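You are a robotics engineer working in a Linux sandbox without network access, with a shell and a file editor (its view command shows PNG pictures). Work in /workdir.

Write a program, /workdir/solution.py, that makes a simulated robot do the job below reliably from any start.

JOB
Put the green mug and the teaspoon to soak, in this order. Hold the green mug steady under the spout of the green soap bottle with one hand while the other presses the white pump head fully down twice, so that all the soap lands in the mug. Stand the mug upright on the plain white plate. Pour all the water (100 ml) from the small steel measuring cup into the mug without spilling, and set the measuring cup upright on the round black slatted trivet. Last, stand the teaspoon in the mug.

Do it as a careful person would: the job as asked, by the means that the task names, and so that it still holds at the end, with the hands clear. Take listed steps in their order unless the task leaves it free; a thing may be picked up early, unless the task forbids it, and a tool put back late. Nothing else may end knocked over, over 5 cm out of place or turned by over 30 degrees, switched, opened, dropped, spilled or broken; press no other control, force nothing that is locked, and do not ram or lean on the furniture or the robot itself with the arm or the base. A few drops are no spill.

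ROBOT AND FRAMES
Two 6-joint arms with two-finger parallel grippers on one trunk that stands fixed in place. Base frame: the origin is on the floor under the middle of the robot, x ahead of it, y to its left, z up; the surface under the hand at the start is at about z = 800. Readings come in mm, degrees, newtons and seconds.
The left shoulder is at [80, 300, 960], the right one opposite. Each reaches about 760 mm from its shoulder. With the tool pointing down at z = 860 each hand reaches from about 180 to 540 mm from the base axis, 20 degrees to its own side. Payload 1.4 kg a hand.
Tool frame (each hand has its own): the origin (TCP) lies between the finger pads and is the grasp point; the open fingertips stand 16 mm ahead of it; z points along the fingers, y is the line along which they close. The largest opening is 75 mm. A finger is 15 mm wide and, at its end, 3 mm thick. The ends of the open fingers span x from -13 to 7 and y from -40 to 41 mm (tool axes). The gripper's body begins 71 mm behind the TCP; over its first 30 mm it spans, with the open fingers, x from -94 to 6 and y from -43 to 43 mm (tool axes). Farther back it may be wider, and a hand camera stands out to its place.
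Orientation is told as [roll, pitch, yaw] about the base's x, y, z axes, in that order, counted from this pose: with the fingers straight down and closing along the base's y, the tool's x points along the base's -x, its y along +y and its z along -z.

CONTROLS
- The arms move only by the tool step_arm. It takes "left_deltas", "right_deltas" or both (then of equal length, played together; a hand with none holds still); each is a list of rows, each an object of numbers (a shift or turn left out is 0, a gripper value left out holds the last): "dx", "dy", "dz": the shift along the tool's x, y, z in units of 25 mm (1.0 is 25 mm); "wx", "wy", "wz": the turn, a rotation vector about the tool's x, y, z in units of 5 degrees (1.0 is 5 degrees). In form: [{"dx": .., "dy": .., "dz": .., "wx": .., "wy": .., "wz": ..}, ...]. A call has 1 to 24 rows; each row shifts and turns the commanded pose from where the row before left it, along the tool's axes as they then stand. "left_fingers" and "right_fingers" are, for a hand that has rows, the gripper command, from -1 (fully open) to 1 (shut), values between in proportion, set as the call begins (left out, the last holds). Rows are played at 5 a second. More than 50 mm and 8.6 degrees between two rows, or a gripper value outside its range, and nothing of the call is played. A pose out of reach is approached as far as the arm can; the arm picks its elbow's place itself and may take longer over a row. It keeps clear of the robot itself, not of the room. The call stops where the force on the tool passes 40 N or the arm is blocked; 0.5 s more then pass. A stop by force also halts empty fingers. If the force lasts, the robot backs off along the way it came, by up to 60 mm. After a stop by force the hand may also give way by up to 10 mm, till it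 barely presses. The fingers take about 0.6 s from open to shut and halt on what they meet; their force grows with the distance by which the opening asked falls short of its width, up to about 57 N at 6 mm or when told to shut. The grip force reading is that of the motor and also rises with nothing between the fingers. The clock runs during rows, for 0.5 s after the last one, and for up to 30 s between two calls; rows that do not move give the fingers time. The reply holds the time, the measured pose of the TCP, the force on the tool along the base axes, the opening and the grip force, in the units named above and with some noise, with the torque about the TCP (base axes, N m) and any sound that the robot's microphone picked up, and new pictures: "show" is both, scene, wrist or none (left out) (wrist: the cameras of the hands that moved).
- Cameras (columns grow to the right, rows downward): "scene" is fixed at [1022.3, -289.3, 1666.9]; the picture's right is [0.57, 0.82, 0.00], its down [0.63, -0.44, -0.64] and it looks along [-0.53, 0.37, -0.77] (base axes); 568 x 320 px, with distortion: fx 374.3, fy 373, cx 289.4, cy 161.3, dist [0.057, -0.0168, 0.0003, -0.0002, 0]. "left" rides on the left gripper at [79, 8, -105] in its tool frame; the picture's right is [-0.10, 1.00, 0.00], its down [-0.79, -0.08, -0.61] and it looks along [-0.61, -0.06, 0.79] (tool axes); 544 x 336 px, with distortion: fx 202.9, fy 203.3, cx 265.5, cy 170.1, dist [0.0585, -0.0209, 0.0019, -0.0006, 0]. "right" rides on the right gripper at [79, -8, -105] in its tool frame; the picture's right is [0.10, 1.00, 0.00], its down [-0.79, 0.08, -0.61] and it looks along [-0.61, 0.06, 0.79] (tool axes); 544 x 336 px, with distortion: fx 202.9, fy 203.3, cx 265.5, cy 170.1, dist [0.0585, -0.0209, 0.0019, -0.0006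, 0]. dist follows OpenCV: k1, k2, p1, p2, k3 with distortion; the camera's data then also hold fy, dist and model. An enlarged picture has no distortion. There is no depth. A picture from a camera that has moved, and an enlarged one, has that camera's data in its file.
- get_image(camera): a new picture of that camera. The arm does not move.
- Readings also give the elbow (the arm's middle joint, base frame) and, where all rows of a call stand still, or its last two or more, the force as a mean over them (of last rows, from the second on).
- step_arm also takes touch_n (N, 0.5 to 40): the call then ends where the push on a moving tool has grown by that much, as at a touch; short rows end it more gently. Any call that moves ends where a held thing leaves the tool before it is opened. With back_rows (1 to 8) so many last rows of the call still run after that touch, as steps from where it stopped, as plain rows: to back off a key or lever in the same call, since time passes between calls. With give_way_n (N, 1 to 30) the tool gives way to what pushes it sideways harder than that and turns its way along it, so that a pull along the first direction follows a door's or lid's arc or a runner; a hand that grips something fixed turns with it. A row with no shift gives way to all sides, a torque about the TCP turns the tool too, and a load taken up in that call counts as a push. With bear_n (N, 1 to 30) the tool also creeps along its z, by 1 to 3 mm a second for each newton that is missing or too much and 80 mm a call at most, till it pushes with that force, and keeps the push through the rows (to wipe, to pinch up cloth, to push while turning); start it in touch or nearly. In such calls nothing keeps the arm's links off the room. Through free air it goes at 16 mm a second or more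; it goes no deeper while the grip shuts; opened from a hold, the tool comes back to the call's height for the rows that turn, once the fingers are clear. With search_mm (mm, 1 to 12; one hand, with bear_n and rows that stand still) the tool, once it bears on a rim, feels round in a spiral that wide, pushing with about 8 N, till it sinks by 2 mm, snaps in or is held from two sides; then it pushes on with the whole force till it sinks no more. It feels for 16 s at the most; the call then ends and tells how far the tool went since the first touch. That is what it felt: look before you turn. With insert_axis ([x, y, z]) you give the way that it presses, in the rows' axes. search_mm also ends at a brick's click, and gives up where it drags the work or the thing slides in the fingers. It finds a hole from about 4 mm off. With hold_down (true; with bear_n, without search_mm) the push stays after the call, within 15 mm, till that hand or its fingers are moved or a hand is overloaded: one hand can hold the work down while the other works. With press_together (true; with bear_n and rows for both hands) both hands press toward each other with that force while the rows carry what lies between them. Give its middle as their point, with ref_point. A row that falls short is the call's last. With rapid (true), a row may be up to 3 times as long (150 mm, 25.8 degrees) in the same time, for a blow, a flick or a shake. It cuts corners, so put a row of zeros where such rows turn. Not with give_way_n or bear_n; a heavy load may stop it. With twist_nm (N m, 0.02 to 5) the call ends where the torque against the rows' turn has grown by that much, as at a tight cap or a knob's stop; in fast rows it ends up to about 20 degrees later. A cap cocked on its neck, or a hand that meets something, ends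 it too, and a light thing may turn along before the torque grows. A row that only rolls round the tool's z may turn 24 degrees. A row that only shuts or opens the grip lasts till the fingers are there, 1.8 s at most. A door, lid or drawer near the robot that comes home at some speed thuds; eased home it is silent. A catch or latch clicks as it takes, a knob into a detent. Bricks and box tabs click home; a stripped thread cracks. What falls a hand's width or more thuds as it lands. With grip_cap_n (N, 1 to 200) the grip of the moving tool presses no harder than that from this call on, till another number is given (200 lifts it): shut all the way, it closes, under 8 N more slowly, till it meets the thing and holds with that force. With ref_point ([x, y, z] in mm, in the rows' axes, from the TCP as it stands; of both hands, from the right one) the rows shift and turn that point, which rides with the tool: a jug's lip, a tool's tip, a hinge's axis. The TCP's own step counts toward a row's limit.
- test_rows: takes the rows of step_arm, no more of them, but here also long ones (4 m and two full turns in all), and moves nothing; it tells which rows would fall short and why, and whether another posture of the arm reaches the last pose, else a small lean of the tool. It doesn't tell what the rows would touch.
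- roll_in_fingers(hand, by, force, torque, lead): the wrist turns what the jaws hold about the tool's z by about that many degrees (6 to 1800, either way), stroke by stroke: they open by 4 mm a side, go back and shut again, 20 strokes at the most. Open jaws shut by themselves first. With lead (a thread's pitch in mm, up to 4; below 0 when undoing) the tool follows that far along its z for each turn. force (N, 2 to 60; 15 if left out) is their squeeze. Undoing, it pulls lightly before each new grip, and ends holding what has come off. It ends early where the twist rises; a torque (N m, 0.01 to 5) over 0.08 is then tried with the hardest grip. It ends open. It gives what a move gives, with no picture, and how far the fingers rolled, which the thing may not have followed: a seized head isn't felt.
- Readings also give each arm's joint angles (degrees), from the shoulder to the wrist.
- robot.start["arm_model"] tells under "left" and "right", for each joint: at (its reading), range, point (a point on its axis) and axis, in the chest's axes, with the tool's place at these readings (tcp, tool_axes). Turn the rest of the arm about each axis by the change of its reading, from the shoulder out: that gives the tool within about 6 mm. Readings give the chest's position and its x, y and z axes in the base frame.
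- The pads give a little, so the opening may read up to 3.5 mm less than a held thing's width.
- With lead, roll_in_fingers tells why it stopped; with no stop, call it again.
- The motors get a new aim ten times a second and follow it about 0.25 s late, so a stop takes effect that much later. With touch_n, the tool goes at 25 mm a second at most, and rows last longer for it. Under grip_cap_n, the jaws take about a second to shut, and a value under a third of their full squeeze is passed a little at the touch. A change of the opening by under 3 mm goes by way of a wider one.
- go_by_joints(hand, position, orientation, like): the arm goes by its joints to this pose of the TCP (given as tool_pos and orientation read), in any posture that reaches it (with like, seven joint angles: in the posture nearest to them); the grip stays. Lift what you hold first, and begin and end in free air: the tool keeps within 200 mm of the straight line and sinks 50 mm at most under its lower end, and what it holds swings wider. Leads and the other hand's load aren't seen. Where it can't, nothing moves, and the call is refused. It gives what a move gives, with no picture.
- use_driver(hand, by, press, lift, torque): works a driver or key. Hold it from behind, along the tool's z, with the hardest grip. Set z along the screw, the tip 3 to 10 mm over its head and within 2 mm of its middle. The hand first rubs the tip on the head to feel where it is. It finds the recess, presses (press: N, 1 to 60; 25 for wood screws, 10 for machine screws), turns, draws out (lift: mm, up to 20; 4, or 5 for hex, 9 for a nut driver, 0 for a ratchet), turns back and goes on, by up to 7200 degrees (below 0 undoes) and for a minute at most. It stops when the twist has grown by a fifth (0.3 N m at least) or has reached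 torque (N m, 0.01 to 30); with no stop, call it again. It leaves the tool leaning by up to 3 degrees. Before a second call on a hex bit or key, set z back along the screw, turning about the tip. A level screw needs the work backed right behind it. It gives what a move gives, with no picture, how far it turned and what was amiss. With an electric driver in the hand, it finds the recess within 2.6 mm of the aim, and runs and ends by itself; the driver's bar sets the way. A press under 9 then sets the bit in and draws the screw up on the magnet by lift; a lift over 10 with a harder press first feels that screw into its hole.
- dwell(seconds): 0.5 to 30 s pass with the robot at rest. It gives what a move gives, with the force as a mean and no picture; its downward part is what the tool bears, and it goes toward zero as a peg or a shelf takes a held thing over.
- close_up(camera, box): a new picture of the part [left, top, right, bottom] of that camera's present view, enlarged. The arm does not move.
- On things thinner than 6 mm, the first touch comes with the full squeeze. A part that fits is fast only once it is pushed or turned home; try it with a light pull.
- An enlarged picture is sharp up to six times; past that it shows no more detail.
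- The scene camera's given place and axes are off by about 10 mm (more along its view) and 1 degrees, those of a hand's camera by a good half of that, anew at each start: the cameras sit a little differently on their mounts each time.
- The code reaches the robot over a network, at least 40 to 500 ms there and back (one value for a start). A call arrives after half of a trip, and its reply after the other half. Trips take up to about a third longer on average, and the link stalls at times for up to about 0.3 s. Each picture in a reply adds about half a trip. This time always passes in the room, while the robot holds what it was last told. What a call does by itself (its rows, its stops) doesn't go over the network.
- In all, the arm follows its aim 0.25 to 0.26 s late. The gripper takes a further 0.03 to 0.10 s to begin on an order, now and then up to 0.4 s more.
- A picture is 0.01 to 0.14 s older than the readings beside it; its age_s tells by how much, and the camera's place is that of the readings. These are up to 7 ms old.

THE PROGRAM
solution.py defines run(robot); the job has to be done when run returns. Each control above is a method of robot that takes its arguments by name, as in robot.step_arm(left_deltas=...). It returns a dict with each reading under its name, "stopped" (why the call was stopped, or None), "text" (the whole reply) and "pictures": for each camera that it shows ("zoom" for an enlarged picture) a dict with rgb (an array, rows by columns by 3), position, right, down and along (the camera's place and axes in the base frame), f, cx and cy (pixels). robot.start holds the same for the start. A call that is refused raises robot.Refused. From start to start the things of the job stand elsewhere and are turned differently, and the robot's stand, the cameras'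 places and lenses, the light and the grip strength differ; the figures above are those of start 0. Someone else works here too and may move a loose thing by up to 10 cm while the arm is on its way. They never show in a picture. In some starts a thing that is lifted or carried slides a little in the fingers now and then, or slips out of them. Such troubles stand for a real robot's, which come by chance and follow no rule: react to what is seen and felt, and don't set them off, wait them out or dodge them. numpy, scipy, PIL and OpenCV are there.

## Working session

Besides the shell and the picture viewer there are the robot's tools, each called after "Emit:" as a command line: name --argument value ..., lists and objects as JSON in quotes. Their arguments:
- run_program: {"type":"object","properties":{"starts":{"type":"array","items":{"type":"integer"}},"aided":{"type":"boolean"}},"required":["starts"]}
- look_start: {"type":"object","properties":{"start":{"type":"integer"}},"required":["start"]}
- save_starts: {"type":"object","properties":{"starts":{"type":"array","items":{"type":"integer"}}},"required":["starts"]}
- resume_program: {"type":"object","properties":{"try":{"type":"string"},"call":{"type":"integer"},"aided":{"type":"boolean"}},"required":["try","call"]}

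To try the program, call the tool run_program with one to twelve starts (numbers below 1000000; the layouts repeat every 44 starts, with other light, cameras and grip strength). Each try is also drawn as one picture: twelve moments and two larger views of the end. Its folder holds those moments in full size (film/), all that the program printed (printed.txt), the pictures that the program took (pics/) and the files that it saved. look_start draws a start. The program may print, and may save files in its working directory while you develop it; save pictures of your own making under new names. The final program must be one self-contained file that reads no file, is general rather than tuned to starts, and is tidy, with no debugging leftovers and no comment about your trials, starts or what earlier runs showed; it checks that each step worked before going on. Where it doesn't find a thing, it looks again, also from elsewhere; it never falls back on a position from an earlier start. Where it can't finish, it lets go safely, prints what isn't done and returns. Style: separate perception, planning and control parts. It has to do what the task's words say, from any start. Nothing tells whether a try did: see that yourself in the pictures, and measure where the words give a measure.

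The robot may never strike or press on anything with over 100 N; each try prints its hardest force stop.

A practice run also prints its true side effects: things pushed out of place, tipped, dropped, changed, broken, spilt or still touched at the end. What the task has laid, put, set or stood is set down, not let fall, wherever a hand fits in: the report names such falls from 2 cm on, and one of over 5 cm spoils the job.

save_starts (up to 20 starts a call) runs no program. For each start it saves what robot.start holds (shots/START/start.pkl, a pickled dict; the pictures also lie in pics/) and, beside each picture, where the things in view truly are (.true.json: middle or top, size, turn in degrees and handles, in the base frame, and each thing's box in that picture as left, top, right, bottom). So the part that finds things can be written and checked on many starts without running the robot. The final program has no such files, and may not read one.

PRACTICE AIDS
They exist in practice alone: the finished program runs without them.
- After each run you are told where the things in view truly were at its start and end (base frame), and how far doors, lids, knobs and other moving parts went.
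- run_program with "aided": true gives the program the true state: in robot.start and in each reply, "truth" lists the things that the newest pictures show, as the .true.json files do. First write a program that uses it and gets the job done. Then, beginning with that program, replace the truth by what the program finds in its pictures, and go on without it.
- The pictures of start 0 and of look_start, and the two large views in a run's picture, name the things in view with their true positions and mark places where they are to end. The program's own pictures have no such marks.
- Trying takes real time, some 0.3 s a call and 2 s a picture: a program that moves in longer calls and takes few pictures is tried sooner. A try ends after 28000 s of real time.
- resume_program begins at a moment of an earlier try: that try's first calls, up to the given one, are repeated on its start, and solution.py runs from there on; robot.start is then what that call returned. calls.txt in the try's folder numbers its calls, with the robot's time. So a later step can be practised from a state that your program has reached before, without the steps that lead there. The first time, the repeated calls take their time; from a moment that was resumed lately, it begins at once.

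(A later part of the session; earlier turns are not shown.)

View /workdir/view/mont0.png

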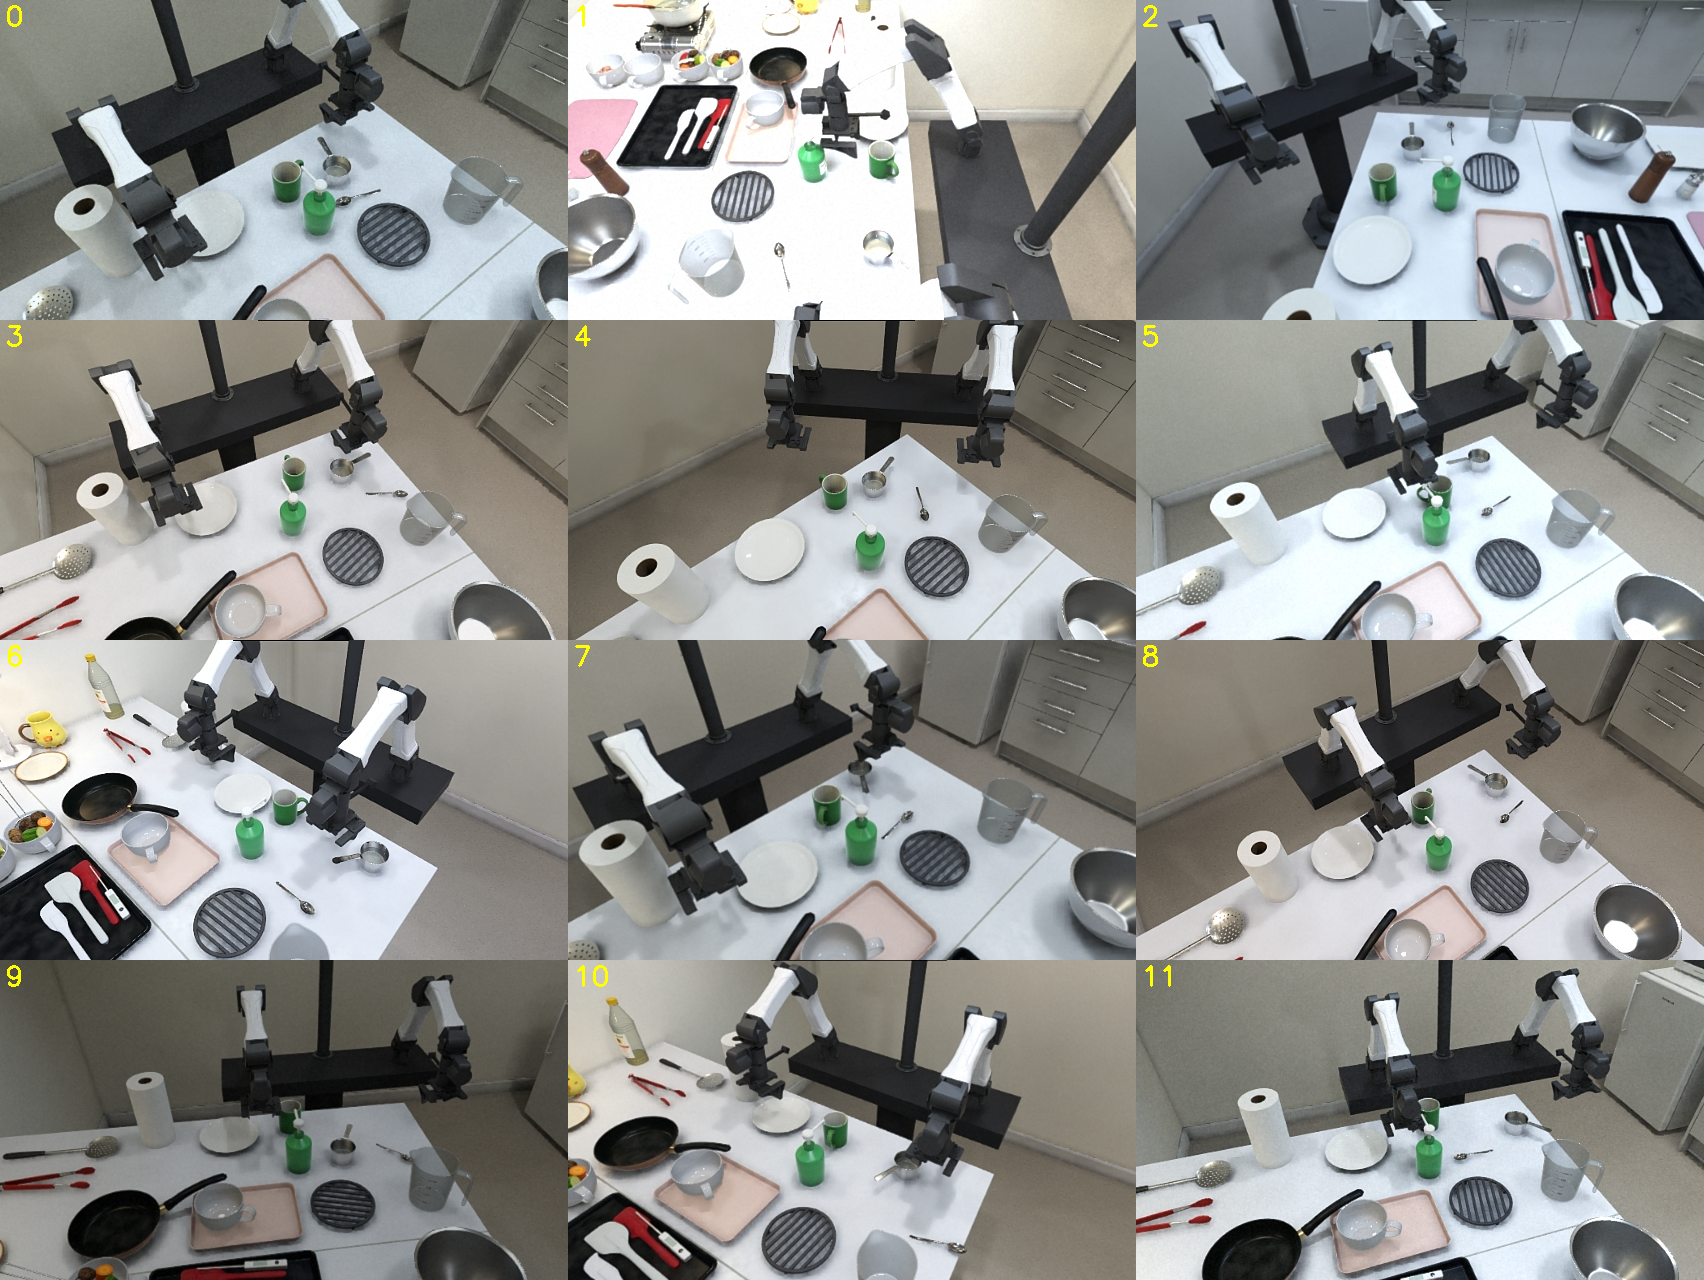

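View /workdir/view/mont12.png

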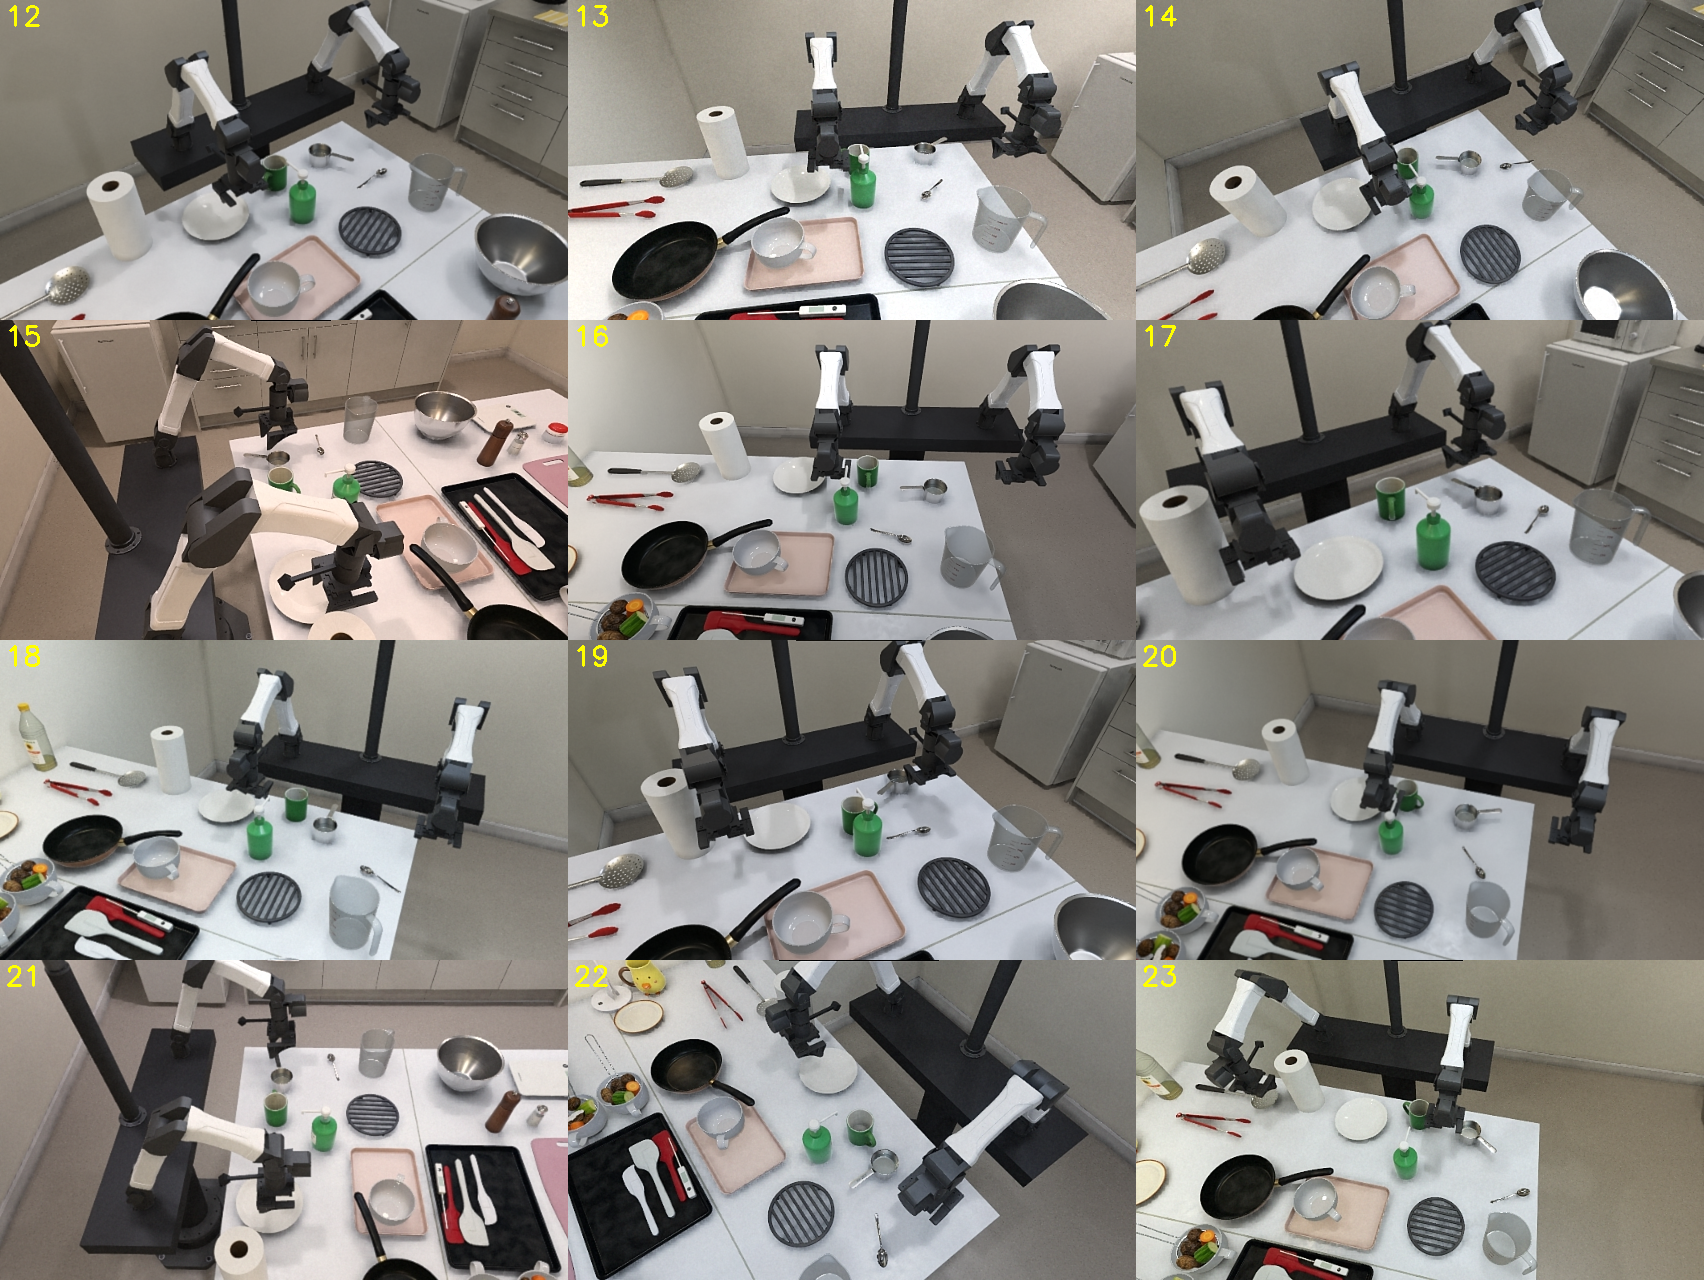

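View /workdir/view/mont24.png

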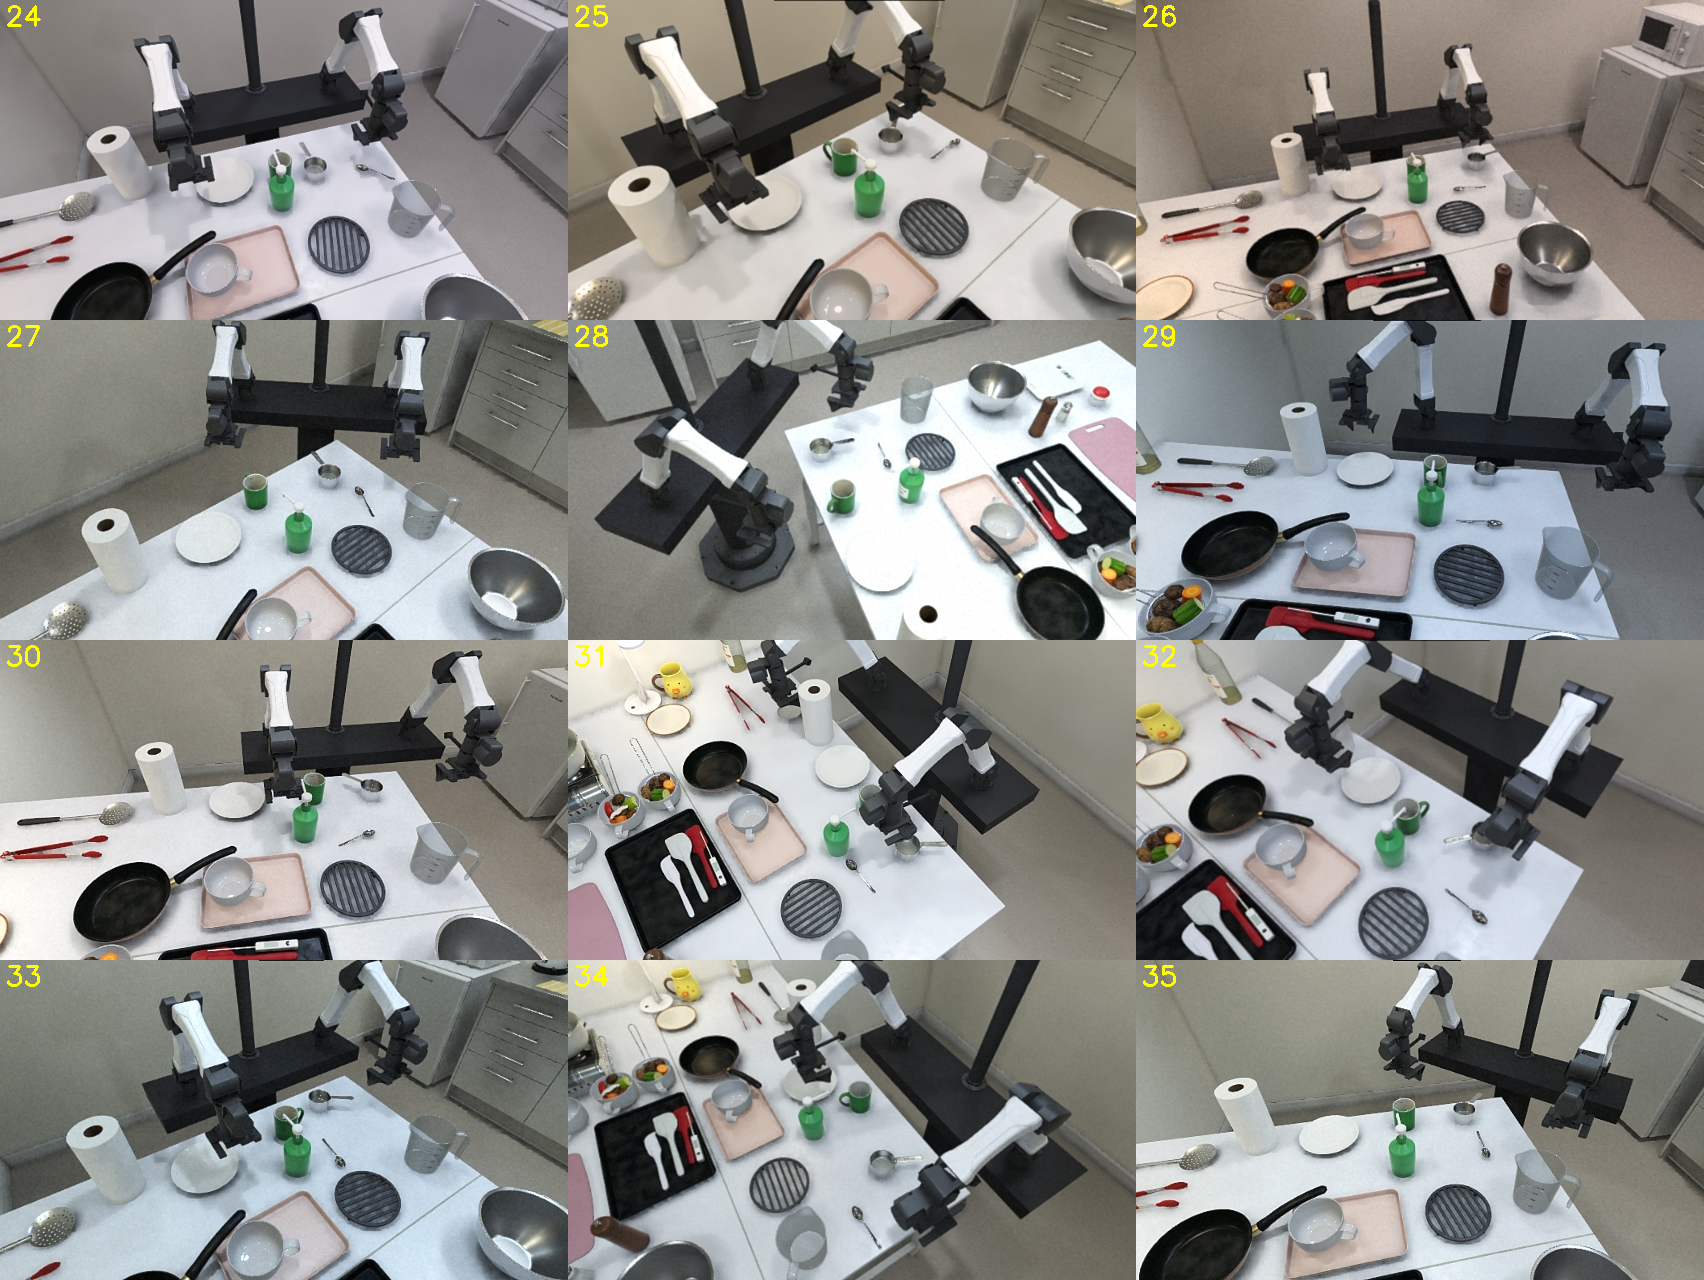

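View /workdir/view/mont36.png

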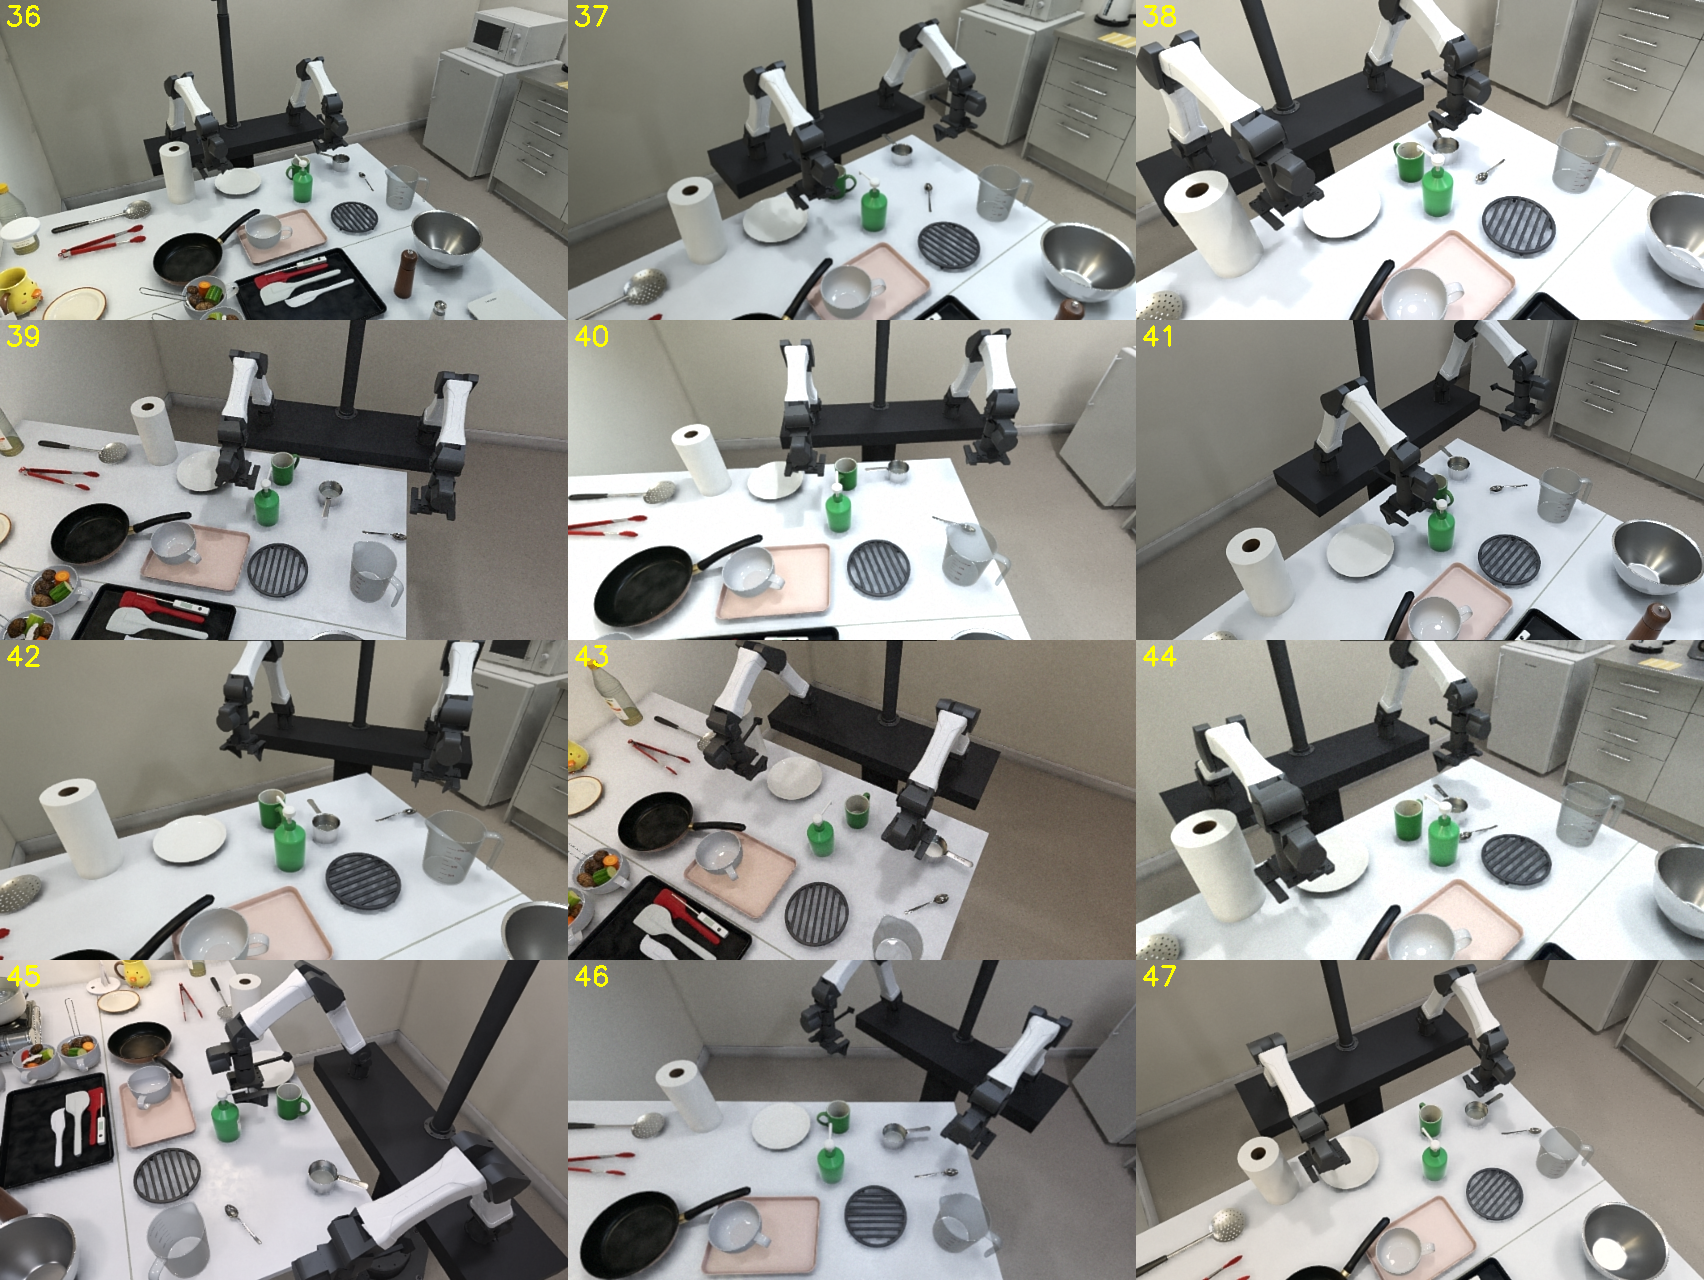

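```bash
cd /workdir; cat > solution.py <<'E'
import numpy as np, pickle, os, time, sys
def run(robot):
    print(os.getcwd(), sys.version, os.cpu_count())
    s=robot.start
    print([ (t['name'],t['box']) for t in s['truth']] if isinstance(s['truth'],list) else s['truth'])
    tr=s['truth']
    import json
    sc=s['pictures']['scene']
    def proj(p):
        d=np.array(p)-sc['position']; z=d@sc['along']
        return sc['cx']+sc['f']*(d@sc['right'])/z, sc['cy']+sc['f']*(d@sc['down'])/z
    things = tr if isinstance(tr,list) else tr['things']
    done=set()
    for t in things:
        if t['name'] in ('mug','soap pump','measuring cup','teaspoon','trivet','side plate') and t['name'] not in done:
            done.add(t['name'])
            u,v=proj(t['centre'])
            t0=time.time()
            r=robot.close_up(camera='scene',box=[int(u-47),int(v-27),int(u+47),int(v+27)])
            z=r['pictures']['zoom']
            print(t['name'],time.time()-t0,{k:(v if k!='rgb' else v.shape) for k,v in z.items()}, r['text'], r.keys())
    for side in ('left','right'):
        p=s[side+'_tool_pos']
        u,v=proj(np.array(p)+[0,0,70])
        r=robot.close_up(camera='scene',box=[int(u-90),int(max(v-55,0)),int(u+90),int(v+55)])
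    r=robot.close_up(camera='scene',box=[200,100,300,200])
    print(r['pictures']['zoom']['rgb'].shape)
    r=robot.test_rows(left_deltas=[{'dx':-20}])
    print(r)
    r=robot.get_image(camera='left')
    print(r['text'], r.keys())
E
```

```text
(no output)
```

Emit:
run_program --starts '[21]' --aided true

```text
start 21: the program crashed; ended at 0 s after 0 calls; force stops 0; side effects: none; picture: runs/004_start21/film.png
truly, at the start (base frame, mm): mug middle [420.0, 62.0, 847.0], turned 97.0 degrees; soap pump middle [569.0, -50.0, 965.0], slid to -0.0 (shut 0.0, open 13.0); side plate middle [417.0, -276.0, 810.0], turned -165.0 degrees; measuring cup middle [426.0, 239.0, 826.0], turned 103.0 degrees; trivet middle [751.0, 61.0, 809.0], turned 178.0 degrees; teaspoon middle [629.0, 291.0, 807.0], turned 102.0 degrees; kitchen roll middle [370.0, -500.0, 915.0], turned 90.0 degrees; soap bottle middle [580.0, -50.0, 866.0], turned 0.0 degrees; plastic cup middle [773.0, -274.0, 841.0], turned 65.0 degrees; measuring jug middle [780.0, 300.0, 872.0], turned 50.0 degrees; small tray middle [767.0, -224.0, 810.0], turned 90.0 degrees; frying pan middle [736.0, -466.0, 840.0], turned 109.0 degrees
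truly, at the end (base frame, mm): mug middle [420.0, 62.0, 847.0], turned 97.0 degrees; soap pump middle [569.0, -50.0, 965.0], slid to -0.0 (shut 0.0, open 13.0); side plate middle [417.0, -276.0, 810.0], turned -165.0 degrees; measuring cup middle [426.0, 239.0, 826.0], turned 103.0 degrees; trivet middle [751.0, 61.0, 809.0], turned 178.0 degrees; teaspoon middle [629.0, 291.0, 807.0], turned 102.0 degrees; kitchen roll middle [370.0, -500.0, 915.0], turned 90.0 degrees; soap bottle middle [580.0, -50.0, 866.0], turned 0.0 degrees; plastic cup middle [773.0, -274.0, 841.0], turned 65.0 degrees; measuring jug middle [780.0, 300.0, 872.0], turned 50.0 degrees; small tray middle [767.0, -224.0, 810.0], turned 90.0 degrees; frying pan middle [736.0, -466.0, 840.0], turned 109.0 degrees
truly, parts that move: soap pump slides from 0 (shut) to 13 (open) mm: -0 at the start, -0 to -0 on the way, -0 at the end
/workdir/runs/004_start21 3.13.15 (main, Aug  5 2026, 12:25:43) [GCC 15.3.0] 2
Traceback (most recent call last):
  File "solution.py", line 5, in run
    print([ (t['name'],t['box']) for t in s['truth']] if isinstance(s['truth'],list) else s['truth'])
                       ~^^^^^^^
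KeyError: 'box'
```

```bash
cd /workdir; sed -i "s/^    print(\[ (t\['name'\].*/    print(s['truth'])/" solution.py
```

```text
(no output)
```

Emit:
run_program --starts '[21]' --aided true

```text
start 21: the program ran to its end; ended at 5 s after 11 calls; force stops 0; side effects: none; picture: runs/005_start21/film.png
truly, at the start (base frame, mm): mug middle [420.0, 62.0, 847.0], turned 97.0 degrees; soap pump middle [569.0, -50.0, 965.0], slid to -0.0 (shut 0.0, open 13.0); side plate middle [417.0, -276.0, 810.0], turned -165.0 degrees; measuring cup middle [426.0, 239.0, 826.0], turned 103.0 degrees; trivet middle [751.0, 61.0, 809.0], turned 178.0 degrees; teaspoon middle [629.0, 291.0, 807.0], turned 102.0 degrees; kitchen roll middle [370.0, -500.0, 915.0], turned 90.0 degrees; soap bottle middle [580.0, -50.0, 866.0], turned 0.0 degrees; plastic cup middle [773.0, -274.0, 841.0], turned 65.0 degrees; measuring jug middle [780.0, 300.0, 872.0], turned 50.0 degrees; small tray middle [767.0, -224.0, 810.0], turned 90.0 degrees; frying pan middle [736.0, -466.0, 840.0], turned 109.0 degrees
truly, at the end (base frame, mm): mug middle [420.0, 62.0, 847.0], turned 97.0 degrees; soap pump middle [569.0, -50.0, 965.0], slid to -0.0 (shut 0.0, open 13.0); side plate middle [417.0, -276.0, 810.0], turned -165.0 degrees; measuring cup middle [426.0, 239.0, 826.0], turned 103.0 degrees; trivet middle [751.0, 61.0, 809.0], turned 178.0 degrees; teaspoon middle [629.0, 291.0, 807.0], turned 102.0 degrees; kitchen roll middle [370.0, -500.0, 915.0], turned 90.0 degrees; soap bottle middle [580.0, -50.0, 866.0], turned 0.0 degrees; plastic cup middle [773.0, -274.0, 841.0], turned 65.0 degrees; measuring jug middle [780.0, 300.0, 872.0], turned 50.0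 degrees; small tray middle [767.0, -224.0, 810.0], turned 90.0 degrees; frying pan middle [736.0, -466.0, 840.0], turned 109.0 degrees
truly, parts that move: soap pump slides from 0 (shut) to 13 (open) mm: -0 at the start, -0 to -0 on the way, -0 at the end
.90 times; it has an f, cx and cy of its own', 'truth', 'pictures'])
(319, 568, 3)
{'stopped': None, 'text': 'left hand would fall short: row 1 (row 1: joint 4 at its end (1 is at the shoulder); short by 377.0 mm and 0.0 degrees; no clear posture reaches the last pose from here)', 'left hand would fall short': 'row 1 (row 1: joint 4 at its end (1 is at the shoulder); short by 377.0 mm and 0.0 degrees; no clear posture reaches the last pose from here)', 'truth': [{'name': 'mug', 'centre': [420.0, 62.0, 847.0], 'size': [116.0, 78.0, 95.0], 'yaw': 97.0, 'tilt': 0, 'foot_top_z': [800.0, 895.0], 'handles': [[413.0, 115.0, 855.0]]}, {'name': 'soap pump', 'centre': [569.0, -50.0, 965.0], 'handles': [[580.0, -50.0, 976.0]], 'moves': 'slides', 'axis': [0.0, 0.0, -1.0], 'now': -0.0, 'shut_open': [0.0, 13.0]}, {'name': 'side plate', 'centre': [417.0, -276.0, 810.0], 'size': [200.0, 197.0, 20.0], 'yaw': -165.0, 'tilt': 0, 'foot_top_z': [800.0, 820.0]}, {'name': 'measuring cup', 'centre': [426.0, 239.0, 826.0], 'size': [165.0, 78.0, 52.0], 'yaw': 103.0, 'tilt': 0, 'foot_top_z': [800.0, 852.0], 'handles': [[415.0, 287.0, 850.0]]}, {'name': 'trivet', 'centre': [751.0, 61.0, 809.0], 'size': [180.0, 180.0, 18.0], 'yaw': 178.0, 'tilt': 0, 'foot_top_z': [800.0, 818.0]}, {'name': 'teaspoon', 'centre': [629.0, 291.0, 807.0], 'size': [140.0, 29.0, 14.0], 'yaw': 102.0, 'tilt': 0, 'foot_top_z': [800.0, 814.0], 'handles': [[633.0, 272.0, 807.0]]}, {'name': 'kitchen roll', 'centre': [370.0, -500.0, 915.0], 'size': [112.0, 112.0, 230.0], 'yaw':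 90.0, 'tilt': 0, 'foot_top_z': [800.0, 1030.0]}, {'name': 'soap bottle', 'centre': [580.0, -50.0, 866.0], 'size': [80.0, 80.0, 132.0], 'yaw': 0.0, 'tilt': 0, 'foot_top_z': [800.0, 932.0]}, {'name': 'plastic cup', 'centre': [773.0, -274.0, 841.0], 'size': [166.0, 127.0, 75.0], 'yaw': 65.0, 'tilt': 0, 'foot_top_z': [803.0, 878.0], 'handles': [[807.0, -202.0, 853.0]]}, {'name': 'measuring jug', 'centre': [780.0, 300.0, 872.0], 'size': [173.0, 120.0, 145.0], 'yaw': 50.0, 'tilt': 0, 'foot_top_z': [800.0, 945.0], 'handles': [[832.0, 362.0, 880.0]]}, {'name': 'small tray', 'centre': [767.0, -224.0, 810.0], 'size': [290.0, 205.0, 20.0], 'yaw': 90.0, 'tilt': 0, 'foot_top_z': [800.0, 820.0]}, {'name': 'frying pan', 'centre': [736.0, -466.0, 840.0], 'size': [417.0, 223.0, 80.0], 'yaw': 109.0, 'tilt': 0, 'foot_top_z': [800.0, 880.0], 'handles': [[695.0, -349.0, 867.0]]}], 'pictures': {}}
taken dict_keys(['stopped', 'text', 'taken', 'truth', 'pictures'])
```

```bash
cd /workdir; ls runs/*; ls runs/005*/pics; cat runs/005*/calls.txt
```

```text
runs/004_start21:
film
film.png
pics
printed.txt
solution.py

runs/005_start21:
calls.txt
film
film.png
pics
printed.txt
solution.py
000_left.json
000_left.png
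000_right.json
000_right.png
000_scene.json
000_scene.png
001_zoom.json
001_zoom.png
002_zoom.json
002_zoom.png
003_zoom.json
003_zoom.png
004_zoom.json
004_zoom.png
005_zoom.json
005_zoom.png
006_zoom.json
006_zoom.png
007_zoom.json
007_zoom.png
008_zoom.json
008_zoom.png
009_zoom.json
009_zoom.png
011_left.json
011_left.png
1 0.2 s close_up
2 0.7 s close_up
3 1.2 s close_up
4 1.7 s close_up
5 2.2 s close_up
6 2.7 s close_up
7 3.2 s close_up
8 3.7 s close_up
9 4.2 s close_up
10 4.8 s test_rows
11 5.1 s get_image
```

```bash
cd /workdir; cat > tools/grid.py <<'E'
import sys,cv2,numpy as np
# grid.py out cols scale files...
out,cols,sc=sys.argv[1],int(sys.argv[2]),float(sys.argv[3])
ims=[]
for f in sys.argv[4:]:
    im=cv2.imread(f)
    im=cv2.resize(im,None,fx=sc,fy=sc,interpolation=cv2.INTER_AREA if sc<1 else cv2.INTER_CUBIC)
    cv2.putText(im,f.split('/')[-1][:-4],(3,14),0,0.5,(0,0,255),1)
    ims.append(im)
H=max(i.shape[0] for i in ims);W=max(i.shape[1] for i in ims)
ims=[cv2.copyMakeBorder(i,0,H-i.shape[0],0,W-i.shape[1],0) for i in ims]
while len(ims)%cols: ims.append(ims[0]*0)
cv2.imwrite(out,np.vstack([np.hstack(ims[i:i+cols]) for i in range(0,len(ims),cols)]))
E
python3 tools/grid.py view/a.png 3 1 runs/005*/pics/00[1-9]_zoom.png; cut -c1-600 runs/005*/printed.txt | sed -n 3,9p; ls runs/005*/film; python3 -c "
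import cv2,glob
for f in sorted(glob.glob('/workdir/runs/005*/film/*')): print(f,cv2.imread(f).shape)"
```

```text
mug 0.811229944229126 {'position': array([ 494.4, -833.4, 1971.9]), 'right': array([0.9998, 0.0221, 0.    ]), 'down': array([ 0.0178, -0.806 , -0.5916]), 'along': array([-0.0131,  0.5914, -0.8062]), 'f': 2508.9, 'cx': 380.3, 'cy': 261.6, 'age_s': 0.048, 'rgb': (319, 568, 3)} 5.88 times; it has an f, cx and cy of its own dict_keys(['stopped', 'text', '5.88 times; it has an f, cx and cy of its own', 'truth', 'pictures'])
soap pump 0.817509651184082 {'position': array([ 494.4, -833.4, 1971.9]), 'right': array([0.9998, 0.0221, 0.    ]), 'down': array([ 0.0178, -0.806 , -0.5916]), 'along': array([-0.0131,  0.5914, -0.8062]), 'f': 2512.7, 'cx': 103.9, 'cy': 232.0, 'age_s': 0.092, 'rgb': (319, 568, 3)} 5.89 times; it has an f, cx and cy of its own dict_keys(['stopped', 'text', '5.89 times; it has an f, cx and cy of its own', 'truth', 'pictures'])
side plate 0.9687438011169434 {'position': array([ 494.4, -833.4, 1971.9]), 'right': array([0.9998, 0.0221, 0.    ]), 'down': array([ 0.0178, -0.806 , -0.5916]), 'along': array([-0.0131,  0.5914, -0.8062]), 'f': 2523.9, 'cx': 416.0, 'cy': -306.3, 'age_s': 0.079, 'rgb': (319, 568, 3)} 5.92 times; it has an f, cx and cy of its own dict_keys(['stopped', 'text', '5.92 times; it has an f, cx and cy of its own', 'truth', 'pictures'])
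measuring cup 0.8633525371551514 {'position': array([ 494.4, -833.4, 1971.9]), 'right': array([0.9998, 0.0221, 0.    ]), 'down': array([ 0.0178, -0.806 , -0.5916]), 'along': array([-0.0131,  0.5914, -0.8062]), 'f': 2516.4, 'cx': 356.7, 'cy': 468.6, 'age_s': 0.102, 'rgb': (319, 568, 3)} 5.90 times; it has an f, cx and cy of its own dict_keys(['stopped', 'text', '5.90 times; it has an f, cx and cy of its own', 'truth', 'pictures'])
trivet 0.8061285018920898 {'position': array([ 494.4, -833.4, 1971.9]), 'right': array([0.9998, 0.0221, 0.    ]), 'down': array([ 0.0178, -0.806 , -0.5916]), 'along': array([-0.0131,  0.5914, -0.8062]), 'f': 2512.7, 'cx': -183.6, 'cy': 208.7, 'age_s': 0.059, 'rgb': (319, 568, 3)} 5.89 times; it has an f, cx and cy of its own dict_keys(['stopped', 'text', '5.89 times; it has an f, cx and cy of its own', 'truth', 'pictures'])
teaspoon 0.7743959426879883 {'position': array([ 494.4, -833.4, 1971.9]), 'right': array([0.9998, 0.0221, 0.    ]), 'down': array([ 0.0178, -0.806 , -0.5916]), 'along': array([-0.0131,  0.5914, -0.8062]), 'f': 2516.4, 'cx': 39.1, 'cy': 498.1, 'age_s': 0.045, 'rgb': (319, 568, 3)} 5.90 times; it has an f, cx and cy of its own dict_keys(['stopped', 'text', '5.90 times; it has an f, cx and cy of its own', 'truth', 'pictures'])
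(319, 568, 3)
00_0s.png
01_0s.png
02_0s.png
03_5s.png
04_5s.png
05_5s.png
06_5s.png
07_5s.png
08_5s.png
09_5s.png
10_5s.png
11_5s.png
/workdir/runs/005_start21/film/00_0s.png (400, 640, 3)
/workdir/runs/005_start21/film/01_0s.png (400, 640, 3)
/workdir/runs/005_start21/film/02_0s.png (400, 640, 3)
/workdir/runs/005_start21/film/03_5s.png (400, 640, 3)
/workdir/runs/005_start21/film/04_5s.png (400, 640, 3)
/workdir/runs/005_start21/film/05_5s.png (400, 640, 3)
/workdir/runs/005_start21/film/06_5s.png (400, 640, 3)
/workdir/runs/005_start21/film/07_5s.png (400, 640, 3)
/workdir/runs/005_start21/film/08_5s.png (400, 640, 3)
/workdir/runs/005_start21/film/09_5s.png (400, 640, 3)
/workdir/runs/005_start21/film/10_5s.png (400, 640, 3)
/workdir/runs/005_start21/film/11_5s.png (400, 640, 3)
```

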